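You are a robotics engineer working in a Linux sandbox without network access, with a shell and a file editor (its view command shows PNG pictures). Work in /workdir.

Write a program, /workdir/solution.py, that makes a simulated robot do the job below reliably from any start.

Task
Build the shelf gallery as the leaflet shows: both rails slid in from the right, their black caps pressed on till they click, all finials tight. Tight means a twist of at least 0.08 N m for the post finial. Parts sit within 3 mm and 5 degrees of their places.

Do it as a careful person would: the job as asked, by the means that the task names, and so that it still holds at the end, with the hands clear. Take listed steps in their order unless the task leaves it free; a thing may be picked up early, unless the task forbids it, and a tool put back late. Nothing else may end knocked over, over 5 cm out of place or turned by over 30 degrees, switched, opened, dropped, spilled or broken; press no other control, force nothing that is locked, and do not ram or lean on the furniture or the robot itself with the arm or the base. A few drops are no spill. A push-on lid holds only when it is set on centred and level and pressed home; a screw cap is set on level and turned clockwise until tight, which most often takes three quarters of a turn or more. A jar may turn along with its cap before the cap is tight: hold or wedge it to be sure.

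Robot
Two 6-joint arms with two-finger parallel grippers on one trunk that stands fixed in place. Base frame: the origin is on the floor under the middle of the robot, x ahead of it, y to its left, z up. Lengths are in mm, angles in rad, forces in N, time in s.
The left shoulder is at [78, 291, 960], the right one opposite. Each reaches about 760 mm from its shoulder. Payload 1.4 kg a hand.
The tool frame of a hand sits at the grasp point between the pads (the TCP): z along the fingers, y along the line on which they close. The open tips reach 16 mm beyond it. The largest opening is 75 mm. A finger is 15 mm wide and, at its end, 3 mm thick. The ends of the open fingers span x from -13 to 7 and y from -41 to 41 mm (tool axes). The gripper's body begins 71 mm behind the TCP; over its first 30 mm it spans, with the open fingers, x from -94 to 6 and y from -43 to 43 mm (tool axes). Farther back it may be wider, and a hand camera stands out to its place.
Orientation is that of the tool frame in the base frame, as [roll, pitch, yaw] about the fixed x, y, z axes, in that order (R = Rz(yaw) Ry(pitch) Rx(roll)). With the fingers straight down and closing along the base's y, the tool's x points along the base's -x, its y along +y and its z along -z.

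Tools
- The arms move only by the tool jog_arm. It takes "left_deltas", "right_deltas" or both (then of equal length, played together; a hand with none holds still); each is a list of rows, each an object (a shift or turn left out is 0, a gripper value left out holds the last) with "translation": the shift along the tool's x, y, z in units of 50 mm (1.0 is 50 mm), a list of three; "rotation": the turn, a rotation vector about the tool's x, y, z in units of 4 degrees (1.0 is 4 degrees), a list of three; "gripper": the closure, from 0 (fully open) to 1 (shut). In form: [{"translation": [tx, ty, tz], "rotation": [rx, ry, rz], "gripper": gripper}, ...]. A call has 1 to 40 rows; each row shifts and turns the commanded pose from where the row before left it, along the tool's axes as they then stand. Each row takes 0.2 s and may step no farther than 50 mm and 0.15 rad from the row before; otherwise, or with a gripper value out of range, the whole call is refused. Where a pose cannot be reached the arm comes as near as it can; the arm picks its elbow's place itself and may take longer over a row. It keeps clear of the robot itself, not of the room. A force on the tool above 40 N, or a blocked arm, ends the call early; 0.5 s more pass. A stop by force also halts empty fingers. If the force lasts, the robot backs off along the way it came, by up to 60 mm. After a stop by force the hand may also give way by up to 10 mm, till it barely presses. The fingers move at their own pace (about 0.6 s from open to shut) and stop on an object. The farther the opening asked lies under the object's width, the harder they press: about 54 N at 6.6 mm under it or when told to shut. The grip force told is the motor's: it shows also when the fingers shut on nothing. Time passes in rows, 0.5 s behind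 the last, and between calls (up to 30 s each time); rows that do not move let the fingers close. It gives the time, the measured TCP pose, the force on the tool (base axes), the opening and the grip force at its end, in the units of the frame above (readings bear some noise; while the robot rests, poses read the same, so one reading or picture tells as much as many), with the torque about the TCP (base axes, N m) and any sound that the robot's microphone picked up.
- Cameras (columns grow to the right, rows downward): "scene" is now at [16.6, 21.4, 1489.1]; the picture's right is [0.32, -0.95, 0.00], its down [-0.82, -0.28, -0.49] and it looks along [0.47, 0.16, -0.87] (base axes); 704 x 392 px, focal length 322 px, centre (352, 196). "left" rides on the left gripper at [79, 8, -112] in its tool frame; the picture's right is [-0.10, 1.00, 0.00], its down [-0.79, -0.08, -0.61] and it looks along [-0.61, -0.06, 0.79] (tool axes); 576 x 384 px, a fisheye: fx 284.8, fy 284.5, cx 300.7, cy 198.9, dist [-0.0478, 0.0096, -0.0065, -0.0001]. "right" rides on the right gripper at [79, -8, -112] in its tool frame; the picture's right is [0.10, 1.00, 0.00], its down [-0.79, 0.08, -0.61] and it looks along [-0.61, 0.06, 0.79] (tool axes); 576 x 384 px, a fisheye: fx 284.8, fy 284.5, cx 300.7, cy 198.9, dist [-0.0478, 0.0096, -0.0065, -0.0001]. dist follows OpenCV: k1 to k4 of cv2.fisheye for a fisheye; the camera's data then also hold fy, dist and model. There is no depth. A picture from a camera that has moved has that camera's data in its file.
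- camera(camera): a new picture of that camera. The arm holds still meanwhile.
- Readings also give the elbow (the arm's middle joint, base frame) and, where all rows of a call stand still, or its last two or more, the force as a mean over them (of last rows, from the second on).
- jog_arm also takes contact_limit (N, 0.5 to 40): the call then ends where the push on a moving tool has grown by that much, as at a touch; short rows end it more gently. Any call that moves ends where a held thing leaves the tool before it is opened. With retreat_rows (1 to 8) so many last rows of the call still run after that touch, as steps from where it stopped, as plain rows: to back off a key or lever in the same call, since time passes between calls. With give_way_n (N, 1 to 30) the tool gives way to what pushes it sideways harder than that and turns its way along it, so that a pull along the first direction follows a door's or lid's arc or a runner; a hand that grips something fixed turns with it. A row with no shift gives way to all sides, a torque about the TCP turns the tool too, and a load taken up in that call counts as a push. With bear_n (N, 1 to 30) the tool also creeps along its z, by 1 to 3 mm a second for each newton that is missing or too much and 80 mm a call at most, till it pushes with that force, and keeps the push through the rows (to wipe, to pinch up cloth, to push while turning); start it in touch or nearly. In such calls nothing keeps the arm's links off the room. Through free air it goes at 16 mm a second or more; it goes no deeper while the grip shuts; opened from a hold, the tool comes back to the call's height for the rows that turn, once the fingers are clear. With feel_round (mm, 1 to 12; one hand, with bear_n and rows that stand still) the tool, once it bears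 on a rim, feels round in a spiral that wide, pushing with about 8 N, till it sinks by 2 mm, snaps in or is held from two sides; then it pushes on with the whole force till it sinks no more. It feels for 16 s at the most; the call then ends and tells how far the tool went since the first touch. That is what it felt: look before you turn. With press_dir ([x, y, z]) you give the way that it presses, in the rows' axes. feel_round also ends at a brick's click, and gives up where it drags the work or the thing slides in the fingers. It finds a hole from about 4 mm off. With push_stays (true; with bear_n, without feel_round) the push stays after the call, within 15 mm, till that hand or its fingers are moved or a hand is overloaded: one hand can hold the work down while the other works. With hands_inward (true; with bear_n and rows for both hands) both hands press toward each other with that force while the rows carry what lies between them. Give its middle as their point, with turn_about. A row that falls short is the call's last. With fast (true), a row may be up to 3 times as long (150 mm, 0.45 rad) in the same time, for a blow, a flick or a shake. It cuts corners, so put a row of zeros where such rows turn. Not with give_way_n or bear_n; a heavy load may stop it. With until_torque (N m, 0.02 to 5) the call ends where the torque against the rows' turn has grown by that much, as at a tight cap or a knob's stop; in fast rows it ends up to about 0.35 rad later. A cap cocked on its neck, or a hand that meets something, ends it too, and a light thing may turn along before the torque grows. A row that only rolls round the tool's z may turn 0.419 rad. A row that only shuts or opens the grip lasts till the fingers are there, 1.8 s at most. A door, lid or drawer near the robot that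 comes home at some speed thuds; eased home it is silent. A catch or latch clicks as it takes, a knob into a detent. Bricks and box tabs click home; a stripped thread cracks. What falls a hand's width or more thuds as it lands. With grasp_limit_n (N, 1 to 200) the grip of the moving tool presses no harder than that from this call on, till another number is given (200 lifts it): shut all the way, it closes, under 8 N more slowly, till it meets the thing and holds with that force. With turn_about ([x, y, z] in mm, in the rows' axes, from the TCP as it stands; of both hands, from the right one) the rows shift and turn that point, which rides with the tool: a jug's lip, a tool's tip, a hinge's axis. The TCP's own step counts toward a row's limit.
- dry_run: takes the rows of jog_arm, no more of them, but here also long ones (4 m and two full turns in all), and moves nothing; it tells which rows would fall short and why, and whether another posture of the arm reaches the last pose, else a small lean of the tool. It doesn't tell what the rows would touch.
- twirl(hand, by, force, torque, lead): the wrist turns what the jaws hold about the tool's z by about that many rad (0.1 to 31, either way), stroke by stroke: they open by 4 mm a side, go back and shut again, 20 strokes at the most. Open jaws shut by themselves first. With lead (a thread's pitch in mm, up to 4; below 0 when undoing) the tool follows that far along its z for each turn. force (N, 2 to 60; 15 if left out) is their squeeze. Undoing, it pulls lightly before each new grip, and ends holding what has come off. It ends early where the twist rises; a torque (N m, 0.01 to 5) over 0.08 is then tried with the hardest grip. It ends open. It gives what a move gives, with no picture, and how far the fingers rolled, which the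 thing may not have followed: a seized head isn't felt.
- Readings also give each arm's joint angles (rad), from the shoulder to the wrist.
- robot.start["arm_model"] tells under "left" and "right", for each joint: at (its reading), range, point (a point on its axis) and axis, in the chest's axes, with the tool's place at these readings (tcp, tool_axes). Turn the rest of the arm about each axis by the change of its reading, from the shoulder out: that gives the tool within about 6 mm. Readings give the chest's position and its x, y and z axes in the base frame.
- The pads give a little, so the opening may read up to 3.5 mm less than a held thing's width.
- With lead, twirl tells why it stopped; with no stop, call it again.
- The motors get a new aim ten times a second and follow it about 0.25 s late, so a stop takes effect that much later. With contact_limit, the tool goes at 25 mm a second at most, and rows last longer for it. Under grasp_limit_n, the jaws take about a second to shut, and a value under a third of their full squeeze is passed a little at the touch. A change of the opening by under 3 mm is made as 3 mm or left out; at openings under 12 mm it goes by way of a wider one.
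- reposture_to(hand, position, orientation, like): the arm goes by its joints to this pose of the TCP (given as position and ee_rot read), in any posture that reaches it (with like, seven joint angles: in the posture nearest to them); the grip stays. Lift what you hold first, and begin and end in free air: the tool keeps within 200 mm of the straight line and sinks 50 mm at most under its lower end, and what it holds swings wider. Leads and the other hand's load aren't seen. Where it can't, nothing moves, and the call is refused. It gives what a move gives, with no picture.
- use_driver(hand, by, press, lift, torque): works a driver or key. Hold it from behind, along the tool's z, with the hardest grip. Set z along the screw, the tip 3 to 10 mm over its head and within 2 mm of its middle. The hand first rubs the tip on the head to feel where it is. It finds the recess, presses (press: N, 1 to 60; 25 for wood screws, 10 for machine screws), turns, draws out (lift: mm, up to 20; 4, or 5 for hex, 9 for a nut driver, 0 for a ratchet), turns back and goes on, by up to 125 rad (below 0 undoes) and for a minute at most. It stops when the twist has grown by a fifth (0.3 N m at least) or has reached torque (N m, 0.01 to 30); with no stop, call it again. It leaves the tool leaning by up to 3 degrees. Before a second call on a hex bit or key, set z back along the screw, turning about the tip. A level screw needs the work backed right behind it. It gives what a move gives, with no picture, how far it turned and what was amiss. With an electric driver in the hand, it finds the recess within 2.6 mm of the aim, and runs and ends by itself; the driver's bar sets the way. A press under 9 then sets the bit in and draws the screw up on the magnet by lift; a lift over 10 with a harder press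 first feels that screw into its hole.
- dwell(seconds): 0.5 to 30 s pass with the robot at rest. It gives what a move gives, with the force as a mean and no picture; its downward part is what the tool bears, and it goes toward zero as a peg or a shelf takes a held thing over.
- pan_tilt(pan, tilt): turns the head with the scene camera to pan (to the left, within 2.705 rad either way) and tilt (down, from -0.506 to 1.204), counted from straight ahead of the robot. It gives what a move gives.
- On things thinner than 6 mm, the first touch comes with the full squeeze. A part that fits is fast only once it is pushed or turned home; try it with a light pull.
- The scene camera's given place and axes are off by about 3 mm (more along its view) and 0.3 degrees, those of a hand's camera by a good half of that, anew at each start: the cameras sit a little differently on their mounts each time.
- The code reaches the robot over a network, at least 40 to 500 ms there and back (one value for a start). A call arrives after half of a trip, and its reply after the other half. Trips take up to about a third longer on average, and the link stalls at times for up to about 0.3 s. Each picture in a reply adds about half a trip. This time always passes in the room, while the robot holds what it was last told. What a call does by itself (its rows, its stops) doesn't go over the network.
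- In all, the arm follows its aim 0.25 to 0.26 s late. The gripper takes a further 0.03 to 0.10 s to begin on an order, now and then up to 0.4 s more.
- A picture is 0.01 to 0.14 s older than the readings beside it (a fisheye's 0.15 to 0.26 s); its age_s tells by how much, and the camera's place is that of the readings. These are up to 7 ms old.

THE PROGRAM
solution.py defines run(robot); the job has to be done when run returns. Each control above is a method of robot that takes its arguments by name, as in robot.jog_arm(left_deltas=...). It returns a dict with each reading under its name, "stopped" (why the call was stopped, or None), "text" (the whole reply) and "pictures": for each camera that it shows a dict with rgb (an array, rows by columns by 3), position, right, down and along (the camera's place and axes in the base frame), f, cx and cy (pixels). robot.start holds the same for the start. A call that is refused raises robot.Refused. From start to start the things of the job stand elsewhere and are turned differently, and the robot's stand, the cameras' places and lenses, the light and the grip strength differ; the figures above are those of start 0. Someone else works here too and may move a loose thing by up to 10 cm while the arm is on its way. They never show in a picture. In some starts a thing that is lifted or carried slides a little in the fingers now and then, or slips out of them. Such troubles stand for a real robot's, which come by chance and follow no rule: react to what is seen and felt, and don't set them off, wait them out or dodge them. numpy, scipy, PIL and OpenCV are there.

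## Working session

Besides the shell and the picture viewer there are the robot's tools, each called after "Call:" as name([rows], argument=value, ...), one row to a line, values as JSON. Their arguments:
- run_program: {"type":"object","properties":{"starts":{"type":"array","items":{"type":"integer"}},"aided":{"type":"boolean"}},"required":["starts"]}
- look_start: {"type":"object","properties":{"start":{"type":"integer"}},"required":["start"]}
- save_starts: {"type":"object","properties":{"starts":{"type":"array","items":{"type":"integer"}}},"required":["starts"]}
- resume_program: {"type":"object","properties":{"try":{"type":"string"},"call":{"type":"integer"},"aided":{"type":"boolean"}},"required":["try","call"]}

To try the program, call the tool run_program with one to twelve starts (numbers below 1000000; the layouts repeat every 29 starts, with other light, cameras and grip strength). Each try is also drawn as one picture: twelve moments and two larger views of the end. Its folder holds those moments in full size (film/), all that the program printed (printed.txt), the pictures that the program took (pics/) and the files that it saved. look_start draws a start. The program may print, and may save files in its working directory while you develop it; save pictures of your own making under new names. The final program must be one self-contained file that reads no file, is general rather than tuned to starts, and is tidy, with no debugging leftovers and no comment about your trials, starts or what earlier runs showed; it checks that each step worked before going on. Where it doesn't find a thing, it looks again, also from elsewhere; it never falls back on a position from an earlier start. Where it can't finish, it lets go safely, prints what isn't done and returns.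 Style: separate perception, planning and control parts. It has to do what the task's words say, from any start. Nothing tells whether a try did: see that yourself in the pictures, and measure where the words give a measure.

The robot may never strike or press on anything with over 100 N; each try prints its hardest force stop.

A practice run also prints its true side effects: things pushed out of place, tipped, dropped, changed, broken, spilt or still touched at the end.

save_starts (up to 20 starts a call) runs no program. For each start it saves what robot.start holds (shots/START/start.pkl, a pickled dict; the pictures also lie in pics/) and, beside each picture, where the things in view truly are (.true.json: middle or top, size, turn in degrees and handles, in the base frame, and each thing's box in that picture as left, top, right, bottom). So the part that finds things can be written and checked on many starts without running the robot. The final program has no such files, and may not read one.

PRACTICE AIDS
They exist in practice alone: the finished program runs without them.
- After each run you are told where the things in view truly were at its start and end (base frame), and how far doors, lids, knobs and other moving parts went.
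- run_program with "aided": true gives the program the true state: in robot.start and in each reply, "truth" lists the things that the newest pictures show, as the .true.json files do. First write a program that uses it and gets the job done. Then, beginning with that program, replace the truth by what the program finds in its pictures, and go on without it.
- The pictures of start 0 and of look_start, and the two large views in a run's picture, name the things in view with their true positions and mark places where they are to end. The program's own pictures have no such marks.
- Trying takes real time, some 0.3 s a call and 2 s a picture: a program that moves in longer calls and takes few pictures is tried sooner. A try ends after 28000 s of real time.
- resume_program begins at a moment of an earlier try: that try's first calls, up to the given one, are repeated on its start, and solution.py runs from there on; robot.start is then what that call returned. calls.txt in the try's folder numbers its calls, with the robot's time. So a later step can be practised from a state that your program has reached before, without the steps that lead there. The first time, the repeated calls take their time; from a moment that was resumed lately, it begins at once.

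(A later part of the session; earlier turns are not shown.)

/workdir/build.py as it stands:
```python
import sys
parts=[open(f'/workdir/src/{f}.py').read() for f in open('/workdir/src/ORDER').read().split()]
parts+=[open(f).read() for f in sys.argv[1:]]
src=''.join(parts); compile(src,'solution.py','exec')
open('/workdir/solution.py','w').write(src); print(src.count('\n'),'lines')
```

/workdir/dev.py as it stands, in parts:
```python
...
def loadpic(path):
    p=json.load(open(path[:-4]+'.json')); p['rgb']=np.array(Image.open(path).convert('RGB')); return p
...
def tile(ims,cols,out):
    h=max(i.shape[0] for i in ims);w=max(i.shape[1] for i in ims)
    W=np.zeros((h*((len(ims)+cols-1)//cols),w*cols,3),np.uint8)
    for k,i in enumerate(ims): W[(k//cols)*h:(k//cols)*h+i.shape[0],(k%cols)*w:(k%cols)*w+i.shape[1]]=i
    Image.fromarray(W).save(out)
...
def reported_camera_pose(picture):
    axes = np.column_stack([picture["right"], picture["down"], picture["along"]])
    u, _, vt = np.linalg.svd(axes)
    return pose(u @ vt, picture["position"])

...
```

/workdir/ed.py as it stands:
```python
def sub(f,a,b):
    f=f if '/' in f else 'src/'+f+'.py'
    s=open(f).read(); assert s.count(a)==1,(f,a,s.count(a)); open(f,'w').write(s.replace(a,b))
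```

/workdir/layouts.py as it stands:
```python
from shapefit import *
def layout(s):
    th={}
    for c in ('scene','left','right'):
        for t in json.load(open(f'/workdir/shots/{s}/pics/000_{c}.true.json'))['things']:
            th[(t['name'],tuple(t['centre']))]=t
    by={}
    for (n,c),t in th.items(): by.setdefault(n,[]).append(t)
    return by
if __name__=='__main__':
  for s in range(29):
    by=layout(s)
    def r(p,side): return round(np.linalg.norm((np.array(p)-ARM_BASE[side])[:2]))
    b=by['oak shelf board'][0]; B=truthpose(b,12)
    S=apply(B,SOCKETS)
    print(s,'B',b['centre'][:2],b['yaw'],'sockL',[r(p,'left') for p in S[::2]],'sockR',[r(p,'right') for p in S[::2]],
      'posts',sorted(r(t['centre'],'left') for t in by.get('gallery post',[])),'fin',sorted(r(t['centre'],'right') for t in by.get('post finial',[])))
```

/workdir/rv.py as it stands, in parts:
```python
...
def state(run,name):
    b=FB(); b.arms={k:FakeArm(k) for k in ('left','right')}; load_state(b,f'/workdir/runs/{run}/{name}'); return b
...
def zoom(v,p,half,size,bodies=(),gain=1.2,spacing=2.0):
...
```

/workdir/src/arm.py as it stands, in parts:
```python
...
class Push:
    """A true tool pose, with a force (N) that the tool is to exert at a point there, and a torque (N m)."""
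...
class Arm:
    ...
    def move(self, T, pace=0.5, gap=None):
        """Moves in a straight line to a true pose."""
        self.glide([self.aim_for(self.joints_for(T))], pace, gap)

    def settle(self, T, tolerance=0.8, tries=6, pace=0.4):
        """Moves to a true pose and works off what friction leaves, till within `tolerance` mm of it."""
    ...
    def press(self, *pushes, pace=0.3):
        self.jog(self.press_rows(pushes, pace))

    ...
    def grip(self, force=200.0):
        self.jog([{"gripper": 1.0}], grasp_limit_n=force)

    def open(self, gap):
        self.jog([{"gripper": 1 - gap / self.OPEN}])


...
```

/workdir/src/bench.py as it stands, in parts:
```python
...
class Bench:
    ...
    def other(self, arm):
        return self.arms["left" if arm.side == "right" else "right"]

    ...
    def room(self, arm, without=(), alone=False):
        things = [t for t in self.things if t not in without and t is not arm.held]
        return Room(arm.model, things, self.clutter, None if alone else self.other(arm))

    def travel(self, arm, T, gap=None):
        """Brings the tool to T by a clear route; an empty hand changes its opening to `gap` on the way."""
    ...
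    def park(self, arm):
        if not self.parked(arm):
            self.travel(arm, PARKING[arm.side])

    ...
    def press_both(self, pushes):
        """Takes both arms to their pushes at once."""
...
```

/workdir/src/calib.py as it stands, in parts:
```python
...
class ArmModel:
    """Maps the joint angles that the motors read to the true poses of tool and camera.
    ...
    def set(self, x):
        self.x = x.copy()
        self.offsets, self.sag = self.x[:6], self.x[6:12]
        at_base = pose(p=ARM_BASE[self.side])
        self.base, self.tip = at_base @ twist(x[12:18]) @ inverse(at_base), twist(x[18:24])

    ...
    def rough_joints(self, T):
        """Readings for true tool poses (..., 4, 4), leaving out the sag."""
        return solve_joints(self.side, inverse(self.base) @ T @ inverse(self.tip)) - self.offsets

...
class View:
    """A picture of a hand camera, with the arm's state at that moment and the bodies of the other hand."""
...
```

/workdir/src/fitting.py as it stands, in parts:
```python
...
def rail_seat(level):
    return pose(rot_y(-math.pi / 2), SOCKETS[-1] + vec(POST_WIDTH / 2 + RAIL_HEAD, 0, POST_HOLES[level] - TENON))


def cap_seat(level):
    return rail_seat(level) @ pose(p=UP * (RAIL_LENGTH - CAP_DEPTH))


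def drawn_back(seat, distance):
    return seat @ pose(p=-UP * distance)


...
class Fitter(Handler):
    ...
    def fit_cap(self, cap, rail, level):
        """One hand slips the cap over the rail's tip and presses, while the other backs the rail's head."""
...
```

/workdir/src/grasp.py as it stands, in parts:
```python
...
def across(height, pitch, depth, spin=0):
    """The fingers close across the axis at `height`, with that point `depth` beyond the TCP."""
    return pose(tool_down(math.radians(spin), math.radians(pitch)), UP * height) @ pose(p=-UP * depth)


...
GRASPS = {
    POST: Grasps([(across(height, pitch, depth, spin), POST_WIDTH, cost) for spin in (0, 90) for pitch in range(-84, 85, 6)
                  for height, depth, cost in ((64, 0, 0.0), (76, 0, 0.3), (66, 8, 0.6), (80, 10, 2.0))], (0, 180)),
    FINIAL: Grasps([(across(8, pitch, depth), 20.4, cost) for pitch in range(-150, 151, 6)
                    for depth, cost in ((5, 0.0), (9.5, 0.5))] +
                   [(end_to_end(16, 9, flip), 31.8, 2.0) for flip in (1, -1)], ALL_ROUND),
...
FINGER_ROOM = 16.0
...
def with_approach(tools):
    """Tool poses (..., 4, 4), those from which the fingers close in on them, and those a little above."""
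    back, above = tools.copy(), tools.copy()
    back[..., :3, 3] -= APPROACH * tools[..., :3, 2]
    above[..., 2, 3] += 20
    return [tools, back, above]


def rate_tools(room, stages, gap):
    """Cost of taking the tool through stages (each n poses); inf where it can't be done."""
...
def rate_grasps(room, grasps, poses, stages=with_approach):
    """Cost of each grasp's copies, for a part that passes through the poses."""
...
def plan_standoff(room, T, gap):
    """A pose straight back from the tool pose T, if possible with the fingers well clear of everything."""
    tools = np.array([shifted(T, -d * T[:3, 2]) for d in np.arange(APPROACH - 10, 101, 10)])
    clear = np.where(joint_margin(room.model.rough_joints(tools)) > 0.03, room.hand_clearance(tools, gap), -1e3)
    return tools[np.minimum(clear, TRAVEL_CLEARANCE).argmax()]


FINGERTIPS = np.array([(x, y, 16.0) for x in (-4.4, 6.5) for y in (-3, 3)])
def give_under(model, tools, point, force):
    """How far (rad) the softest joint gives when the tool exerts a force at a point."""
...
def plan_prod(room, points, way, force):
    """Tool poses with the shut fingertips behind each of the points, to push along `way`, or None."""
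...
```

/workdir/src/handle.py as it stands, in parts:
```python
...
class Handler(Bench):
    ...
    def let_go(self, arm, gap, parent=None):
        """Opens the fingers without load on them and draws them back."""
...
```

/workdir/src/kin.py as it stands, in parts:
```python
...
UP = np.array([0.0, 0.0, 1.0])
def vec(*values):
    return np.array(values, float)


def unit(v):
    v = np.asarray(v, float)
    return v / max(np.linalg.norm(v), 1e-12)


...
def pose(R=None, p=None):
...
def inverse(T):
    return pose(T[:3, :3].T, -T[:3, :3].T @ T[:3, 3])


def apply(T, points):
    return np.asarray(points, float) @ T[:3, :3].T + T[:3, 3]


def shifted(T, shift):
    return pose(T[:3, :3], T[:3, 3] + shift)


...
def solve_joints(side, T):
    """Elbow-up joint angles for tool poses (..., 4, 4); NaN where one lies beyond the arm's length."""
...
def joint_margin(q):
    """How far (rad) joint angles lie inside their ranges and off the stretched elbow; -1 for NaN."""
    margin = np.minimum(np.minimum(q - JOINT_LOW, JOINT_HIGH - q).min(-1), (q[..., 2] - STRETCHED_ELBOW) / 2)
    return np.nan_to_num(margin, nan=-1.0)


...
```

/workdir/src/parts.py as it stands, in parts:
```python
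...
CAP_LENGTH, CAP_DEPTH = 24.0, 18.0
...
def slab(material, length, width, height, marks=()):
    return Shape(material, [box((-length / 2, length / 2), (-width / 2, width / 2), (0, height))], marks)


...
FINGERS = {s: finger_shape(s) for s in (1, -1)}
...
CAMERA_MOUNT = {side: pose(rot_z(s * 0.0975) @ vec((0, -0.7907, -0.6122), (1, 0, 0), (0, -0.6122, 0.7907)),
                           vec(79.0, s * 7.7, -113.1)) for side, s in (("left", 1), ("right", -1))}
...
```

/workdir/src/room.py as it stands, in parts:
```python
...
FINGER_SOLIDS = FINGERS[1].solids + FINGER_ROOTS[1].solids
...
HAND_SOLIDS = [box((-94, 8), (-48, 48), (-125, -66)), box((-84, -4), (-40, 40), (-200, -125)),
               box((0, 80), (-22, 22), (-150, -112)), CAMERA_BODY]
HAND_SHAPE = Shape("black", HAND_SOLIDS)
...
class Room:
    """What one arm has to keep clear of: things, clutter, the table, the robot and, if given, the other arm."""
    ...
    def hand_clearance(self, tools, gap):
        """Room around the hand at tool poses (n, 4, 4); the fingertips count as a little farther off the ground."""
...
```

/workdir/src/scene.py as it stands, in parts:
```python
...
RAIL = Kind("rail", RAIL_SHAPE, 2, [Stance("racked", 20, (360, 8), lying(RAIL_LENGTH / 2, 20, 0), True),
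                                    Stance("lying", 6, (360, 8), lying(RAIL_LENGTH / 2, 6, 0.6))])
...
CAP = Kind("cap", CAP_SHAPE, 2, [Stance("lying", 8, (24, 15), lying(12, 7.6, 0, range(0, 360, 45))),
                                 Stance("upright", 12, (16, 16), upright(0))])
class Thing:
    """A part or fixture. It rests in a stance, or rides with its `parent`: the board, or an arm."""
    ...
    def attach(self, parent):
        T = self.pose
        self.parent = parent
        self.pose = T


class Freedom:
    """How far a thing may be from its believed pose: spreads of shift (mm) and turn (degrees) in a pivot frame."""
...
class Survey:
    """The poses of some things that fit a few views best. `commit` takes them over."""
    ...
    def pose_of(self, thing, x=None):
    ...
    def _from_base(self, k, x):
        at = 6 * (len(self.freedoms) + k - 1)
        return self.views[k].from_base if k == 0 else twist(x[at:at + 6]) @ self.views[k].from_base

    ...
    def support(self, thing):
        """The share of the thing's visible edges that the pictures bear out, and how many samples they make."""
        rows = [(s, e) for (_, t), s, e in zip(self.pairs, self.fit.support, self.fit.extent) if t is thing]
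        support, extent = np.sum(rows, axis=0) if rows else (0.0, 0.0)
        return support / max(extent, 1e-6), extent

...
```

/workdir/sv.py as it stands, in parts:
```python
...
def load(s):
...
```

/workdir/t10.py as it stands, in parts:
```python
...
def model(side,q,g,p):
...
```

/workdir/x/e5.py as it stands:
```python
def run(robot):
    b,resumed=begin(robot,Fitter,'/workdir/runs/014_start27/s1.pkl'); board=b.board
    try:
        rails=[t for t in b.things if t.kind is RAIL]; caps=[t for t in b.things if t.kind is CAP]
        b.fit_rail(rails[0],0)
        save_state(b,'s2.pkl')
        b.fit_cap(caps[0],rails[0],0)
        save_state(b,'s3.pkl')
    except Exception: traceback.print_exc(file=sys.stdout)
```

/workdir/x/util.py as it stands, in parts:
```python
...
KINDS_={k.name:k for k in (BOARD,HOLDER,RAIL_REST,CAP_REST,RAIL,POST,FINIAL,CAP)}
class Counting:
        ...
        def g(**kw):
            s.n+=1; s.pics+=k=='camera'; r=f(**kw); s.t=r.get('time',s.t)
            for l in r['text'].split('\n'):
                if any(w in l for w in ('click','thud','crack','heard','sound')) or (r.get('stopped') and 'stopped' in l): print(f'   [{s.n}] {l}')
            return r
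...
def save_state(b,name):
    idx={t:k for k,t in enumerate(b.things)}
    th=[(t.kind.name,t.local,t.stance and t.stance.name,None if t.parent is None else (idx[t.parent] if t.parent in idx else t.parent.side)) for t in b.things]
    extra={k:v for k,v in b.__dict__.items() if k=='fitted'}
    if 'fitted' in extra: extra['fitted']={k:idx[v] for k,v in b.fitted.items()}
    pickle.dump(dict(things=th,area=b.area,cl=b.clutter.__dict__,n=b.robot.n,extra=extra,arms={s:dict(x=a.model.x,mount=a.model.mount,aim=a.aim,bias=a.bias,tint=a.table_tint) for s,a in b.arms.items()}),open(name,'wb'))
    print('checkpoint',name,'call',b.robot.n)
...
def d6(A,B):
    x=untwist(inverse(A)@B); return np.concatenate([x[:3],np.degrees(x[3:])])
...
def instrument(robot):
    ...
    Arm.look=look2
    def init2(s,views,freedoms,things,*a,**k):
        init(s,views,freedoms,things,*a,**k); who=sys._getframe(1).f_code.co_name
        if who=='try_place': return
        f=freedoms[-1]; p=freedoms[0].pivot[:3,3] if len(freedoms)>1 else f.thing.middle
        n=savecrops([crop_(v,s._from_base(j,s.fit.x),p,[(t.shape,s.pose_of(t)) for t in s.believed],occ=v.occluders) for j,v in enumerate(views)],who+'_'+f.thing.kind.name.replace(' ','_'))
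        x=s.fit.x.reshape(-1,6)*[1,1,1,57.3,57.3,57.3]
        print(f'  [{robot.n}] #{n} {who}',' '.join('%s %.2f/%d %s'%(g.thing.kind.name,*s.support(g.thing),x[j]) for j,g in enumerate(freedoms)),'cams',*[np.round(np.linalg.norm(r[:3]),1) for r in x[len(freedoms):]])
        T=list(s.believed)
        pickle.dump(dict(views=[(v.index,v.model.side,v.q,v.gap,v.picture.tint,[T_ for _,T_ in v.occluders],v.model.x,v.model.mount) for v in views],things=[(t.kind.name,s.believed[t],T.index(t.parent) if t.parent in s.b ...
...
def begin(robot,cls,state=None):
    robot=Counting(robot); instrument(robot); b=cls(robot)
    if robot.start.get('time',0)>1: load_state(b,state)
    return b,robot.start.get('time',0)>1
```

```bash
cd /workdir
python - <<'E'
from ed import sub
sub('parts','slab("wood", 90, 40, 9)','slab("wood", 90, 40, 9.5)')
sub('grasp','''def end_to_end(''','''def astride(height, pitch, overlap):
    """Like `across`, with the fingertips reaching `overlap` past the axis where the pitch allows."""
    axis = across(height, pitch, 0)[2, :3]
    past = unit(UP - axis * axis[2])
    return across(height, pitch, np.clip(((FINGERTIPS @ past).max() - overlap) / max(past[2], 0.05), 6, 16))


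def end_to_end(''')
sub('grasp','''FINGERTIPS = np.array([(x, y, 16.0) for x in (-4.4, 6.5) for y in (-3, 3)])


''','')
sub('grasp','''ALL_ROUND = range''','''FINGERTIPS = np.array([(x, y, 16.0) for x in (-4.4, 6.5) for y in (-3, 3)])
ALL_ROUND = range''')
sub('grasp','''[(across(14, pitch, depth), 15.2, cost) for pitch in range(-174, 181, 6)
                 for depth, cost in ((6, 0.0), (10, 0.5))] +''','''[(astride(height, pitch, 4.3), 15.2, cost) for pitch in range(-174, 181, 6)
                 for height, cost in ((11, 0.0), (14, 0.5))] +''')
sub('grasp','''[(across(height, side * pitch, depth), 7.8, cost + extra)''','''[(astride(height, side * pitch, overlap), 7.8, cost + extra)''')
sub('grasp','''for depth, extra in ((5, 0.0), (11, 1.0))]''','''for overlap, extra in ((10, 0), (4, 1))]''')
sub('handle','''        arm.settle(T, 1.5, 3, pace=0.25)
        arm.grip()
''','''        for rise in (0, 1.5, 3, 4.5):
            arm.settle(shifted(T, rise * UP), 1.2, 4, pace=0.25)
            arm.grip()
            print('   grip', d6(T, arm.pose), 'gap', arm.gap)
            if arm.gap < hop.width + 1.5:
                break
            arm.open(gap)
''')
sub('fitting','force=1.5','force=0.4')
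E
cat > x/e6.py <<'E'

def run(robot):
    b,resumed=begin(robot,Fitter,'/workdir/runs/016_start27/s2.pkl'); board=b.board
    try:
        rails=[t for t in b.things if t.kind is RAIL]; caps=[t for t in b.things if t.kind is CAP]
        b.fit_cap(caps[0],rails[0],0)
        arm,cap,rail,seat=b.snapshot; o=b.other(arm)
        way=(board.pose@rail_seat(0))[:3,2]; head=apply(board.pose@rail_seat(0),vec(0,0,0))
        tool=lambda d: board.pose@drawn_back(seat,-d)@inverse(cap.local)
        tools=plan_prod(b.room(o,[rail],alone=True),[head-12*way,head],way,25.)
        print('prod',tools[0][:3,2],'cap tool',arm.pose[:3,2],'way',way)
        b.travel(o,plan_standoff(b.room(o,alone=True),tools[0],0.),0.); o.settle(tools[0],1.5,3,pace=.25)
        o.press(Push(tools[1],2*way,head)); print('back',d6(tools[1],o.pose))
        save_state(b,'s3.pkl')
        for F in (2,4,6,9,12,15,18,21,24,27,30):
            r=b.press_both({o:Push(tools[1],(F+2)*way,head),arm:Push(tool(0),-F*way,apply(board.pose@seat,UP*CAP_DEPTH))})
            print(F,'cap',d6(tool(0),arm.pose),'out %.1f'%((arm.pose-tool(0))[:3,3]@way),arm.force,'back',d6(tools[1],o.pose),'%.1f'%((o.pose-tools[1])[:3,3]@way),o.force,arm.gap)
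            if 'click' in r['text']: print(r['text']); break
        for G in (F*.66,F*.33,0): b.press_both({o:Push(tools[1],(G+.5)*way,head),arm:Push(tool(0),-G*way,apply(board.pose@seat,UP*CAP_DEPTH))})
        b.let_go(arm,30,board); o.move(tools[0],.3); o.move(plan_standoff(b.room(o),o.pose,0.),.3)
        cap.local=seat
        for a in b.arms.values(): b.park(a)
        save_state(b,'s4.pkl')
    except Exception: traceback.print_exc(file=sys.stdout)
E
python build.py x/util.py x/e6.py && python -c "import solution"
```

```text
2055 lines
```

Call:
resume_program(try="runs/016_start27", call=180)

```text
start 27: the program ran to its end; ended at 478 s after 14 calls; force stops 0; side effects: gal end0 is still touched; picture: runs/017_start27/film.png
truly, at the start (base frame, mm): oak shelf board middle [470.0, 150.0, 742.0], turned -90.0 degrees; gallery post middle [254.0, 548.0, 778.0], turned -153.0 degrees; gallery post middle [354.0, 579.0, 778.0], turned -107.0 degrees; gallery post middle [541.0, 419.0, 778.0], turned 9.0 degrees; gallery post middle [335.0, 222.0, 778.0], turned 175.0 degrees; gallery post middle [426.0, 397.0, 778.0], turned -100.0 degrees; gallery rail middle [266.0, 11.0, 750.0], turned 175.0 degrees; gallery rail middle [316.0, 7.0, 750.0], turned 175.0 degrees; post finial middle [504.0, -99.0, 740.0], turned -90.0 degrees; post finial middle [529.0, -228.0, 740.0], turned 109.0 degrees; post finial middle [451.0, -314.0, 740.0], turned 143.0 degrees; post finial middle [539.0, -156.0, 740.0], turned -172.0 degrees; post finial middle [583.0, -298.0, 740.0], turned -3.0 degrees; rail end cap middle [290.0, 476.0, 746.0], turned 142.0 degrees; rail end cap middle [330.0, 445.0, 746.0], turned 142.0 degrees; end cap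 rest middle [311.0, 460.0, 735.0], turned -128.0 degrees
truly, at the end (base frame, mm): oak shelf board middle [470.0, 150.0, 742.0], turned -90.0 degrees; gallery post middle [425.0, 70.0, 785.0], turned 90.0 degrees; gallery post middle [425.0, 230.0, 785.0], turned -89.0 degrees; gallery post middle [425.0, 310.0, 785.0], turned 90.0 degrees; gallery post middle [425.0, -10.0, 785.0], turned 90.0 degrees; gallery post middle [425.0, 150.0, 785.0], turned -90.0 degrees; gallery rail middle [425.0, 156.0, 775.0], turned -180.0 degrees; gallery rail middle [316.0, 7.0, 750.0], turned 175.0 degrees; post finial middle [504.0, -99.0, 740.0], turned -90.0 degrees; post finial middle [451.0, -314.0, 740.0], turned 143.0 degrees; post finial middle [539.0, -156.0, 740.0], turned -172.0 degrees; rail end cap middle [288.0, 474.0, 767.0], turned -37.0 degrees; rail end cap middle [331.0, 443.0, 746.0], turned -38.0 degrees; end cap rest middle [310.0, 459.0, 735.0], turned -128.0 degrees; rail rest middle [292.0, 6.0, 740.0], turned -95.0 degrees; post holder middle [450.0, 505.0, 742.0], turned -90.0 degrees
  [182] #1 take cap 0.76/29 [ 0.2  0.5  0.4  0.  -0.   0.8] cams
   grip [ 0.1  0.2 -0.4  0.2  0.1  0. ] gap 19.6
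   grip [ 0.7  0.4 -2.2 -0.2  0.3  0. ] gap 14.8
Traceback (most recent call last):
  File "solution.py", line 2037, in run
    b.fit_cap(caps[0],rails[0],0)
    ~~~~~~~~~^^^^^^^^^^^^^^^^^^^^
  File "solution.py", line 1953, in fit_cap
    seat = self.best_spin(arm, spun(cap_seat(level)), (CAP_DEPTH + 20) * way)
  File "solution.py", line 1824, in best_spin
    raise Setback("the %s can't be brought to its place as it is held" % arm.held.kind.name)
<run_path>.Setback: the cap can't be brought to its place as it is held
```

```bash
cd /workdir && cat > t29.py <<'E'
from rv import *
b=state('016_start27','s2.pkl'); B=b.board.pose
caps=[t for t in b.things if t.kind is CAP]; cap=caps[0]
room=Room(b.arms['left'].model,[t for t in b.things if t is not cap],b.clutter)
G=GRASPS[CAP]; stages=[B@drawn_back(cap_seat(0),-d) for d in (0,38)]
goal=rate_grasps(room,G,stages); here=rate_grasps(room,G,[cap.pose])
for k in range(len(G.costs)):
    if np.isfinite(goal[k].min()):
        T=stages[0]@G.tools[k,goal[k].argmin()]; g=G.tools[k,0]
        print(k,'pitch %.0f'%np.degrees(math.atan2(g[0,2],-g[2,2])),g[:3,3],'goal %.1f here %.1f'%(goal[k].min(),here[k].min()),T[:3,2].round(2),'clear %.1f'%room.hand_clearance(T[None],31)[0],'margin %.2f'%joint_margin(room.model.rough_joints(T)),'give %.2f'%give_under(room.model,T[None],stages[0][:3,3],-20*stages[0][:3,2])[0])
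E
python t29.py
```

```text
26 pitch -96 [12.1  0.   9.7] goal 2.9 here inf [-0.   0.1 -1. ] clear 4.5 margin 0.57 give 0.34
27 pitch -96 [12.1  0.  12.7] goal 2.9 here inf [-0.   0.1 -1. ] clear 4.5 margin 0.56 give 0.34
28 pitch -90 [11.7  0.  11. ] goal 2.9 here inf [-0.  0. -1.] clear 4.5 margin 0.51 give 0.35
29 pitch -90 [11.7  0.  14. ] goal 2.9 here inf [-0.  0. -1.] clear 4.5 margin 0.50 give 0.35
30 pitch -84 [12.3  0.  12.3] goal 2.9 here inf [-0.  -0.1 -1. ] clear 4.5 margin 0.45 give 0.36
31 pitch -84 [12.3  0.  15.3] goal 2.9 here inf [-0.  -0.1 -1. ] clear 4.5 margin 0.45 give 0.36
32 pitch -78 [12.7  0.  13.7] goal 2.9 here inf [-0.  -0.2 -1. ] clear 4.5 margin 0.40 give 0.36
33 pitch -78 [12.7  0.  16.7] goal 3.0 here inf [-0.  -0.2 -1. ] clear 4.5 margin 0.39 give 0.36
34 pitch -72 [12.9  0.  15.2] goal 3.3 here inf [-0.  -0.3 -0.9] clear 4.5 margin 0.33 give 0.36
35 pitch -72 [12.9  0.  18.2] goal 3.3 here inf [-0.  -0.3 -0.9] clear 4.5 margin 0.32 give 0.36
36 pitch -66 [13.   0.  16.8] goal 4.0 here inf [-0.  -0.4 -0.9] clear 4.5 margin 0.27 give 0.35
37 pitch -66 [13.   0.  19.8] goal 4.1 here inf [-0.  -0.4 -0.9] clear 4.5 margin 0.26 give 0.35
38 pitch -60 [12.8  0.  18.4] goal 5.3 here inf [-0.  -0.5 -0.9] clear 4.5 margin 0.19 give 0.33
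39 pitch -60 [12.8  0.  21.4] goal 5.3 here inf [-0.  -0.5 -0.9] clear 4.5 margin 0.18 give 0.33
40 pitch -54 [12.5  0.  20.1] goal 5.3 here inf [-0.2 -0.6 -0.8] clear 4.6 margin 0.18 give 0.31
41 pitch -54 [12.5  0.  23.1] goal 4.3 here inf [-0.2 -0.6 -0.8] clear 6.4 margin 0.17 give 0.31
74 pitch 48 [-10.5   0.   20.5] goal 3.4 here inf [-0.1 -0.7 -0.7] clear 4.2 margin 0.57 give 0.16
75 pitch 48 [-10.5   0.   23.5] goal 3.4 here inf [ 0.1 -0.7 -0.7] clear 4.2 margin 0.67 give 0.17
76 pitch 54 [-11.2   0.   19.2] goal 3.4 here 4.1 [-0.1 -0.6 -0.8] clear 4.2 margin 0.64 give 0.19
77 pitch 54 [-11.2   0.   22.2] goal 3.3 here 4.2 [ 0.1 -0.6 -0.8] clear 4.2 margin 0.71 give 0.19
78 pitch 60 [-11.8   0.   17.8] goal 3.3 here 1.8 [ 0.1 -0.5 -0.9] clear 4.1 margin 0.75 give 0.22
79 pitch 60 [-11.8   0.   20.8] goal 3.0 here 1.8 [ 0.1 -0.5 -0.9] clear 4.9 margin 0.74 give 0.22
80 pitch 66 [-12.1   0.   16.4] goal 3.2 here 1.8 [ 0.1 -0.4 -0.9] clear 4.0 margin 0.78 give 0.26
81 pitch 66 [-12.1   0.   19.4] goal 3.2 here 1.8 [ 0.1 -0.4 -0.9] clear 4.0 margin 0.77 give 0.25
82 pitch 72 [-12.3   0.   15. ] goal 3.2 here 1.7 [ 0.1 -0.3 -0.9] clear 4.0 margin 0.80 give 0.28
83 pitch 72 [-12.3   0.   18. ] goal 3.2 here 1.7 [ 0.1 -0.3 -0.9] clear 4.0 margin 0.80 give 0.28
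84 pitch 78 [-12.3   0.   13.6] goal 3.1 here 1.7 [-0.1 -0.2 -1. ] clear 4.0 margin 0.74 give 0.31
85 pitch 78 [-12.3   0.   16.6] goal 3.1 here 1.7 [ 0.1 -0.2 -1. ] clear 4.0 margin 0.82 give 0.31
86 pitch 84 [-12.1   0.   12.3] goal 3.4 here 1.6 [ 0.1 -0.1 -1. ] clear 4.0 margin 0.78 give 0.33
87 pitch 84 [-12.1   0.   15.3] goal 3.2 here 1.6 [ 0.1 -0.1 -1. ] clear 4.7 margin 0.79 give 0.33
```

```bash
cd /workdir && python - <<'E'
from ed import sub
sub('room','''        folded = np.stack([local[..., 0], np.abs(local[..., 1]) - gap / 2, local[..., 2]], -1)
        distance = np.min([s.distance(folded) for s in FINGER_SOLIDS] + [s.distance(local) for s in HAND_SOLIDS], axis=0)
''','''        beyond = np.abs(local[..., 1]) - gap / 2
        folded = np.stack([local[..., 0], np.maximum(beyond, 0), local[..., 2]], -1)
        distance = np.min([s.distance(folded) for s in FINGER_SOLIDS], axis=0)
        distance = np.where(beyond < 0, np.hypot(distance, beyond), distance)
        distance = np.min([distance] + [s.distance(local) for s in HAND_SOLIDS], axis=0)
''')
sub('grasp','''def rate_tools(room, stages, gap):
    """Cost of taking the tool through stages (each n poses); inf where it can't be done."""''','''def rate_tools(room, stages, gap, reserve=1.0):
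    """Cost of taking the tool through stages (each n poses); inf where less than the reserve of room is left."""''')
sub('grasp','margin > 0.025), np.inf','margin > 0.025 * reserve), np.inf')
sub('grasp','index, clear = index[clear > 3], clear[clear > 3]','index, clear = index[clear > 3 * reserve], clear[clear > 3 * reserve]')
sub('handle','stages, arm.gap + 10)','stages, arm.gap + 10, 0.0)')
sub('handle','with_approach(targets @ grasps), hop.width + FINGER_ROOM)','with_approach(targets @ grasps), hop.width + FINGER_ROOM, 0.0)')
E
python build.py x/util.py x/e6.py && python t29.py | tail -14
```

```text
2058 lines
79 pitch 60 [-11.8   0.   20.8] goal 0.5 here 1.8 [ 0.1 -0.5 -0.9] clear 11.0 margin 0.74 give 0.22
80 pitch 66 [-12.1   0.   16.4] goal 1.0 here 1.8 [ 0.1 -0.4 -0.9] clear 9.0 margin 0.78 give 0.26
81 pitch 66 [-12.1   0.   19.4] goal 0.4 here 1.8 [ 0.1 -0.4 -0.9] clear 9.9 margin 0.77 give 0.25
82 pitch 72 [-12.3   0.   15. ] goal 0.9 here 1.7 [ 0.1 -0.3 -0.9] clear 7.7 margin 0.80 give 0.28
83 pitch 72 [-12.3   0.   18. ] goal 0.5 here 1.7 [ 0.1 -0.3 -0.9] clear 9.0 margin 0.80 give 0.28
84 pitch 78 [-12.3   0.   13.6] goal 0.8 here 1.7 [ 0.1 -0.2 -1. ] clear 8.0 margin 0.82 give 0.31
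85 pitch 78 [-12.3   0.   16.6] goal 0.2 here 1.7 [ 0.1 -0.2 -1. ] clear 9.9 margin 0.82 give 0.31
86 pitch 84 [-12.1   0.   12.3] goal 0.6 here 1.6 [ 0.1 -0.1 -1. ] clear 8.7 margin 0.78 give 0.33
87 pitch 84 [-12.1   0.   15.3] goal 0.3 here 1.6 [ 0.1 -0.1 -1. ] clear 9.6 margin 0.79 give 0.33
88 pitch 90 [-11.7   0.   11. ] goal 1.1 here 1.6 [ 0.1  0.  -1. ] clear 7.4 margin 0.73 give 0.35
89 pitch 90 [-11.7   0.   14. ] goal 0.9 here 1.6 [ 0.1  0.  -1. ] clear 7.8 margin 0.73 give 0.34
90 pitch 96 [-12.3   0.    9.7] goal 2.8 here 1.7 [ 0.1  0.1 -1. ] clear 4.5 margin 0.67 give 0.36
91 pitch 96 [-12.3   0.   12.7] goal 1.6 here 1.7 [ 0.1  0.1 -1. ] clear 6.4 margin 0.68 give 0.36
93 pitch 102 [-12.7   0.   11.3] goal 3.5 here 1.8 [ 0.1  0.2 -1. ] clear 3.6 margin 0.62 give 0.37
```

Call:
resume_program(try="runs/016_start27", call=180)

```text
start 27: the program ran to its end; ended at 543 s after 43 calls; force stops 0; side effects: gal rail0 is still touched; gal end0 is still touched; picture: runs/018_start27/film.png
truly, at the start (base frame, mm): oak shelf board middle [470.0, 150.0, 742.0], turned -90.0 degrees; gallery post middle [254.0, 548.0, 778.0], turned -153.0 degrees; gallery post middle [354.0, 579.0, 778.0], turned -107.0 degrees; gallery post middle [541.0, 419.0, 778.0], turned 9.0 degrees; gallery post middle [335.0, 222.0, 778.0], turned 175.0 degrees; gallery post middle [426.0, 397.0, 778.0], turned -100.0 degrees; gallery rail middle [266.0, 11.0, 750.0], turned 175.0 degrees; gallery rail middle [316.0, 7.0, 750.0], turned 175.0 degrees; post finial middle [504.0, -99.0, 740.0], turned -90.0 degrees; post finial middle [529.0, -228.0, 740.0], turned 109.0 degrees; post finial middle [451.0, -314.0, 740.0], turned 143.0 degrees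; post finial middle [539.0, -156.0, 740.0], turned -172.0 degrees; post finial middle [583.0, -298.0, 740.0], turned -3.0 degrees; rail end cap middle [290.0, 476.0, 746.0], turned 142.0 degrees; rail end cap middle [330.0, 445.0, 746.0], turned 142.0 degrees; end cap rest middle [311.0, 460.0, 735.0], turned -128.0 degrees
truly, at the end (base frame, mm): oak shelf board middle [470.0, 150.0, 742.0], turned -90.0 degrees; gallery post middle [425.0, 70.0, 785.0], turned 90.0 degrees; gallery post middle [425.0, 230.0, 785.0], turned -89.0 degrees; gallery post middle [425.0, 310.0, 785.0], turned 90.0 degrees; gallery post middle [425.0, -9.0, 785.0], turned 90.0 degrees; gallery post middle [425.0, 151.0, 785.0], turned -90.0 degrees; gallery rail middle [425.0, 156.0, 775.0], turned 179.0 degrees; gallery rail middle [316.0, 7.0, 750.0], turned 175.0 degrees; post finial middle [504.0, -99.0, 740.0], turned -90.0 degrees; post finial middle [529.0, -228.0, 740.0], turned 109.0 degrees; post finial middle [451.0, -314.0, 740.0], turned 143.0 degrees; post finial middle [539.0, -156.0, 740.0], turned -172.0 degrees; rail end cap middle [426.0, 335.0, 775.0], turned 179.0 degrees; rail end cap middle [329.0, 445.0, 746.0], turned 141.0 degrees; rail rest middle [292.0, 6.0, 740.0], turned -95.0 degrees; post holder middle [450.0, 505.0, 742.0], turned -90.0 degrees
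  [182] #1 take cap 0.72/31 [ 0.5  0.2  0.7  0.  -0.  -0.5] cams
   grip [0.2 0.4 0.  0.  0.2 0.2] gap 19.6
   grip [-1.1 -0.1 -3.1  0.2 -0.4 -0.1] gap 14.8
  [201] #2 sight_held board 0.85/303 [ 2.3  0.6  2.  -0.2 -0.6 -0.2] cap 0.75/35 [ 0.5 -0.2 -2.6  0.3 -0.7  0.2] cams 6.0 5.8
   slipped on [-8.2  0.8 -1.4 -0.   0.8  0. ] out 8.3 [-1.6 -0.9  0.3]
prod [-0.1  0.9 -0.5] cap tool [ 0.1 -0.1 -1. ] way [-0.  1. -0.]
back [ 3.  -1.   1.2  0.4  0.6 -0.3]
checkpoint s3.pkl call 212
2 cap [-5.5  0.4 -1.4 -0.  -0.5 -0.4] out 5.6 [-0.5  4.5  2.6] back [ 3.9 -1.4  1.8  0.5  0.8 -0.5] 3.4 [-0.3 -2.5 -0.2] 14.8
4 cap [-6.1  0.7 -1.6 -0.2 -0.7 -0.5] out 6.3 [-0.3  5.9  2.2] back [ 3.3 -1.2  1.   0.3  0.8 -0.3] 2.4 [ 0.7 -5.4  0. ] 14.8
6 cap [-6.6  1.2 -1.4 -0.2 -0.7 -0.6] out 6.7 [-0.5  7.3  2.3] back [ 3.3 -0.2  0.1  0.5  0.7 -0.1] 1.7 [-1.1 -7.6  1.1] 14.8
9 cap [-7.4  1.4 -1.4 -0.3 -0.8 -0.8] out 7.5 [-0.5 10.   0.8] back [ 2.2 -1.  -1.1  0.4  0.9  0.1] 0.1 [  0.  -11.4   0.4] 14.8
12 cap [-8.5  1.2 -1.8 -0.2 -0.9 -0.9] out 8.6 [ 0.  14.3  2.1] back [ 1.6 -0.8 -2.2  0.3  0.9  0.3] -1.2 [  0.  -14.    0.8] 14.8
   [218] heard: snap
15 cap [-8.6  1.8 -2.1 -0.  -1.  -0.9] out 8.7 [-0.8 17.3  1.2] back [ 1.2 -0.6 -3.1  0.   0.8  0.5] -2.1 [ -0.2 -18.2   1.1] 14.8
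18 cap [-9.3  1.4 -1.8 -0.2 -1.1 -0.7] out 9.4 [-1.7 20.8  2.3] back [ 0.2 -0.3 -4.6 -0.2  1.   0.8] -3.9 [  0.4 -23.1   2.1] 14.8
21 cap [-10.5   1.8  -2.   -0.2  -1.1  -0.6] out 10.6 [-1.  23.5  2.7] back [-0.7  0.3 -5.9 -0.2  1.   1.1] -5.4 [  0.1 -25.1   1.1] 14.8
24 cap [-11.2   1.2  -2.2   0.1  -1.3  -0.9] out 11.4 [ 1.1 27.8  1.8] back [-1.4  0.6 -7.  -0.2  1.   1.2] -6.7 [  1.2 -28.5   0.3] 14.8
27 cap [-12.1   1.7  -2.   -0.1  -1.3  -0.9] out 12.2 [-0.5 29.8  3.1] back [-2.2  0.9 -8.3 -0.4  1.   1.5] -8.2 [  0.8 -31.9   1.9] 14.8
   [223] stopped in row 4 (left hand): the arm was blocked; the commanded pose is now the measured one
Traceback (most recent call last):
  File "solution.py", line 2050, in run
    r=b.press_both({o:Push(tools[1],(F+2)*way,head),arm:Push(tool(0),-F*way,apply(board.pose@seat,UP*CAP_DEPTH))})
  File "solution.py", line 1723, in press_both
    raise Setback(reply["stopped"])
<run_path>.Setback: stopped in row 4 (left hand): the arm was blocked; the commanded pose is now the measured one
```

```bash
cd /workdir
cat > rp.py <<'E'
from rv import *
def replay(run,n):
    """views, things, freedoms of a logged Survey"""
    d=pickle.load(open(f'/workdir/runs/{run}/sv_{n:03d}.pkl','rb')); pics=sorted(glob.glob(f'/workdir/runs/{run}/pics/*_left.png')+glob.glob(f'/workdir/runs/{run}/pics/*_right.png'))
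    V=[]; M={}
    for idx,side,q,gap,tint,occ,x,mount in d['views']:
        if side not in M: m=M[side]=ArmModel(side); m.set(x); m.mount=mount; m.calibrated=True
        best=None
        for f in pics:
            if side not in f.split('/')[-1]: continue
            j=json.load(open(f[:-4]+'.json')); e=np.abs(solve_joints(side,reported_camera_pose(j)@inverse(CAMERA_MOUNT[side]))-q).max()
            if best is None or e<best[0]-1e-4: best=e,f
        V.append(View(loadpic(best[1]),M[side],q,gap,tint,list(zip([FINGERS[1],FINGERS[-1],HAND_SHAPE],occ))))
    T=[Thing(KINDS_[k],P) for k,P,_ in d['things']]
    for t,(_,P,p) in zip(T,d['things']):
        if p is not None: t.attach(T[p])
    F=[]
    for k,sp,pv in d['freedoms']:
        f=Freedom(T[k],sp[:3],np.degrees(sp[3:]),pv); F.append(f)
    return V,T,F,d['args']
E
cat > t30.py <<'E'
from rp import *
ims=[]
for run,n in [('014_start27',2),('014_start27',4),('014_start27',8),('014_start27',10),('018_start27',2)]:
    V,T,F,(a,k)=replay(run,n); s=Survey(V,F,T,*a,**k); th=F[-1].thing
    for j,v in enumerate(V):
        if j==0: continue
        v.from_base=s._from_base(j,s.fit.x); p=apply(V[0].tool,vec(0,0,5))
        ims.append(zoom(v,p,35,400,[(th.shape,s.pose_of(th))]+v.occluders,gain=2.0))
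tile(ims,3,'v/a.png')
E
python t30.py
```

```text
(no output)
```

View /workdir/v/a.png

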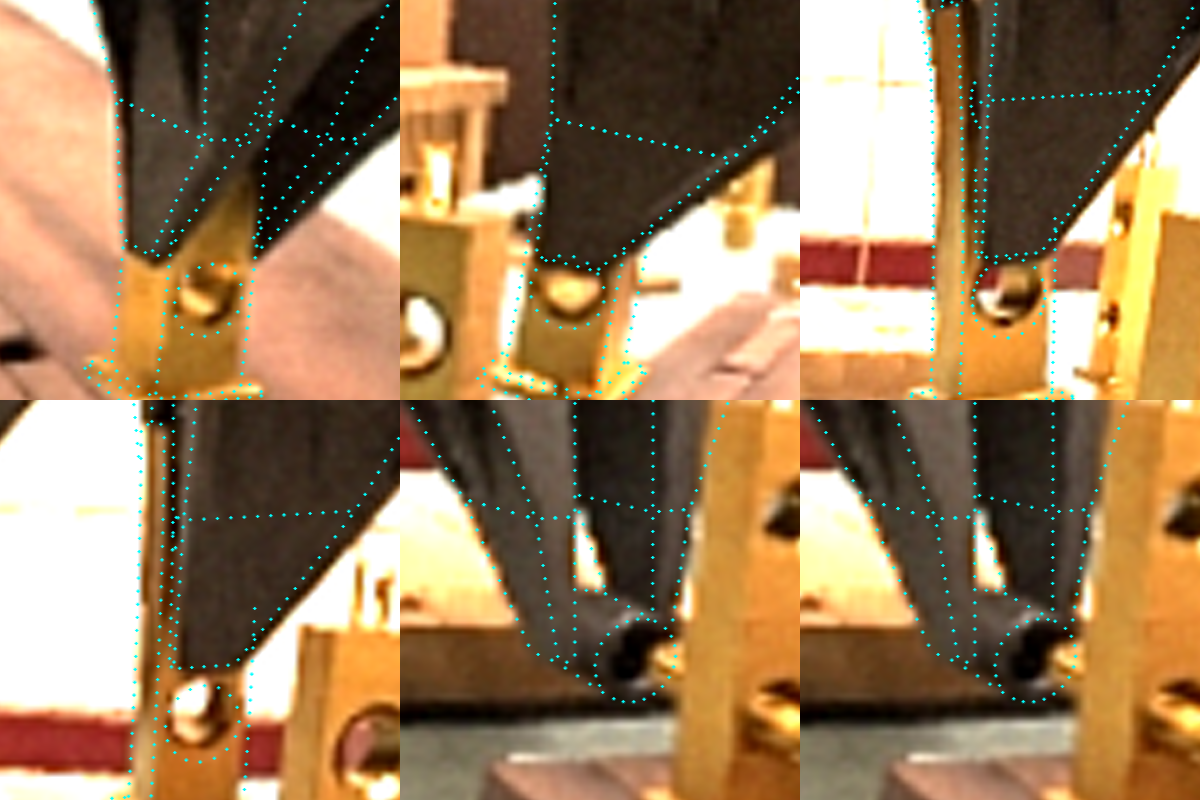

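```bash
cd /workdir && cat > t31.py <<'E'
from rp import *
b=state('014_start27','s0.pkl')
from layouts import layout
for t in b.things: print(t.kind.name, t.pose[:3,3], t.middle, 'tilt %.1f'%np.degrees(math.acos(abs(t.pose[2,2]))))
for n in (1,3,5,7,9):
    V,T,F,(a,k)=replay('014_start27',n); th=F[0].thing
    out=[]
    for dz in (-4,-2,0,2,4):
        P=th.pose; th.pose=shifted(P,UP*(730+dz-P[2,3])); s=Survey(V,[Freedom(th,(4,4,0.01),(0.6,0.6,8))],T,*a,**k); out.append('%d: %.2f %s'%(dz,s.support(th)[0],s.fit.x[:2])); th.pose=P
    print(n,th.pose[:3,3],V[0].tool[:3,2],out)
E
python t31.py
```

```text
board [459.3 157.5 730. ] [459.3 157.5 742. ] tilt 0.0
post holder [432.2 512.  731.1] [432.2 512.  743.1] tilt 0.1
rail rest [282.8   8.8 730.4] [282.9   8.9 738.9] tilt 0.3
cap rest [294.  465.  730.1] [294.  465.  734.9] tilt 0.0
rail [ 245.6 -167.7  751.1] [257.2  13.4 750. ] tilt 89.7
rail [ 297.8 -170.5  746.8] [309.   10.7 745.8] tilt 89.7
post [323.8 227.7 729.4] [323.5 227.6 777.4] tilt 0.3
post [526.6 428.6 728.1] [526.5 428.3 776.1] tilt 0.3
post [336.6 587.4 729.4] [336.7 587.  777.4] tilt 0.5
post [235.4 554.3 729.3] [235.7 553.9 777.3] tilt 0.6
post [411.1 404.  729.6] [411.1 403.9 777.6] tilt 0.1
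finial [ 549.  -145.9  741. ] [ 533.3 -148.   739.5] tilt 84.6
finial [ 564.3 -288.6  740.7] [ 580.  -289.3  739.2] tilt 84.7
finial [ 461.3 -316.7  741.2] [ 448.3 -307.7  739.7] tilt 84.5
finial [ 530.7 -235.1  740.9] [ 524.7 -220.4  739.4] tilt 84.5
finial [497.2 -75.3 741.7] [496.9 -91.1 740.1] tilt 84.5
cap [265.8 472.  746.1] [273.1 481.5 746.1] tilt 89.9
cap [306.4 441.7 745.8] [313.6 451.3 745.8] tilt 90.0
1 [323.8 227.7 729.4] [ 0.  0. -1.] ['-4: 0.80 [ 1.4 -0.9]', '-2: 0.78 [ 0.6 -0.9]', '0: 0.74 [-0.2 -0.8]', '2: 0.70 [-0.9 -0.8]', '4: 0.66 [-1.6 -0.7]']
3 [235.4 554.3 729.3] [-0. -0. -1.] ['-4: 0.78 [0.1 0.8]', '-2: 0.75 [0.4 0.1]', '0: 0.72 [ 0.7 -0.6]', '2: 0.68 [ 1.1 -1.3]', '4: 0.62 [ 1.4 -2. ]']
5 [411.1 404.  729.6] [-0. -0. -1.] ['-4: 0.79 [1.3 0.6]', '-2: 0.76 [0.6 0.8]', '0: 0.72 [-0.2  1. ]', '2: 0.67 [-1.   1.2]', '4: 0.63 [-1.7  1.4]']
7 [336.6 587.4 729.4] [ 0.  0. -1.] ['-4: 0.75 [ 2.3 -1.1]', '-2: 0.73 [ 1.6 -0.7]', '0: 0.71 [ 0.9 -0.4]', '2: 0.69 [ 0.3 -0.2]', '4: 0.68 [-0.4  0.1]']
9 [526.6 428.6 728.1] [ 0.  0. -1.] ['-4: 0.75 [ 2.1 -0.7]', '-2: 0.70 [2. 0.]', '0: 0.66 [1.9 0.7]', '2: 0.62 [1.7 1.4]', '4: 0.56 [1.6 1.9]']
```

```bash
cd /workdir && python - <<'E'
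from ed import sub
sub('parts','17.8, 17.0, 88.0, 96.0','17.8, 16.0, 88.0, 96.0')
sub('parts','24.0, 18.0','24.0, 14.5')
E
python build.py x/util.py >/dev/null; cat dev.py | head -12; python t31.py | tail -5; cat > t32.py <<'E'
from rp import *
for run,n in [('014_start27',k) for k in (2,4,6,8,10)]:
    V,T,F,(a,k)=replay(run,n); s=Survey(V,F,T,*a,**k); x=s.fit.x.reshape(-1,6)*[1,1,1,57.3,57.3,57.3]
    print(n,' '.join('%s %.2f/%d %s'%(g.thing.kind.name,*s.support(g.thing),x[j]) for j,g in enumerate(F)))
E
python t32.py
```

```text
import sys,json,pickle,glob,os
import numpy as np, cv2
from PIL import Image
np.set_printoptions(precision=3,suppress=True,linewidth=170)
ORDER=open('/workdir/src/ORDER').read().split()
for f in ORDER:
    exec(compile(open(f'/workdir/src/{f}.py').read(),f'/workdir/src/{f}.py','exec'))
def loadpic(path):
    p=json.load(open(path[:-4]+'.json')); p['rgb']=np.array(Image.open(path).convert('RGB')); return p
def boxedges(sx,sy,z0,z1,cx=0,cy=0):
    c=[(cx-sx/2,cy-sy/2),(cx+sx/2,cy-sy/2),(cx+sx/2,cy+sy/2),(cx-sx/2,cy+sy/2)]
    E=[]
1 [323.8 227.7 729.4] [ 0.  0. -1.] ['-4: 0.78 [ 1.2 -1. ]', '-2: 0.79 [ 0.5 -0.9]', '0: 0.80 [-0.3 -0.8]', '2: 0.79 [-1.  -0.8]', '4: 0.78 [-1.8 -0.6]']
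3 [235.4 554.3 729.3] [-0. -0. -1.] ['-4: 0.76 [0.1 0.9]', '-2: 0.77 [0.4 0.1]', '0: 0.77 [ 0.7 -0.6]', '2: 0.78 [ 1.  -1.3]', '4: 0.75 [ 1.3 -2. ]']
5 [411.1 404.  729.6] [-0. -0. -1.] ['-4: 0.84 [1.3 0.6]', '-2: 0.85 [0.6 0.7]', '0: 0.84 [-0.2  0.9]', '2: 0.82 [-0.9  1.1]', '4: 0.79 [-1.7  1.3]']
7 [336.6 587.4 729.4] [ 0.  0. -1.] ['-4: 0.72 [ 2.3 -1.2]', '-2: 0.74 [ 1.6 -0.9]', '0: 0.75 [ 0.9 -0.6]', '2: 0.75 [ 0.2 -0.3]', '4: 0.73 [-0.5  0. ]']
9 [526.6 428.6 728.1] [ 0.  0. -1.] ['-4: 0.83 [ 2.  -0.8]', '-2: 0.81 [ 2.  -0.1]', '0: 0.80 [1.9 0.6]', '2: 0.77 [1.8 1.3]', '4: 0.72 [1.7 2. ]']
2 board 0.84/279 [ 1.7 -4.2  1.6 -0.2 -0.  -0.1] post 0.61/112 [ 2.1 -0.6 -3.7 -1.1 -0.4  0.1]
4 board 0.87/406 [-0.7  1.5 -0.4  0.1  0.3  0.1] post 0.67/89 [ 0.8 -0.3 -6.2 -0.5  0.2 -0.3]
6 board 0.85/417 [-2.   1.4  1.2 -0.1 -0.  -0.1] post 0.46/75 [-0.1 -0.5 -0.8 -0.9  0.7 -0. ]
8 board 0.88/386 [ 0.2  0.8 -0.1 -0.1  0.  -0. ] post 0.64/126 [ 1.7 -0.3 -3.6 -0.4 -0.8 -0.3]
10 board 0.90/308 [ 0.4  1.1 -0.1  0.   0.1 -0. ] post 0.60/109 [ 1.8 -0.4 -3.   0.1 -0.1 -0.2]
```

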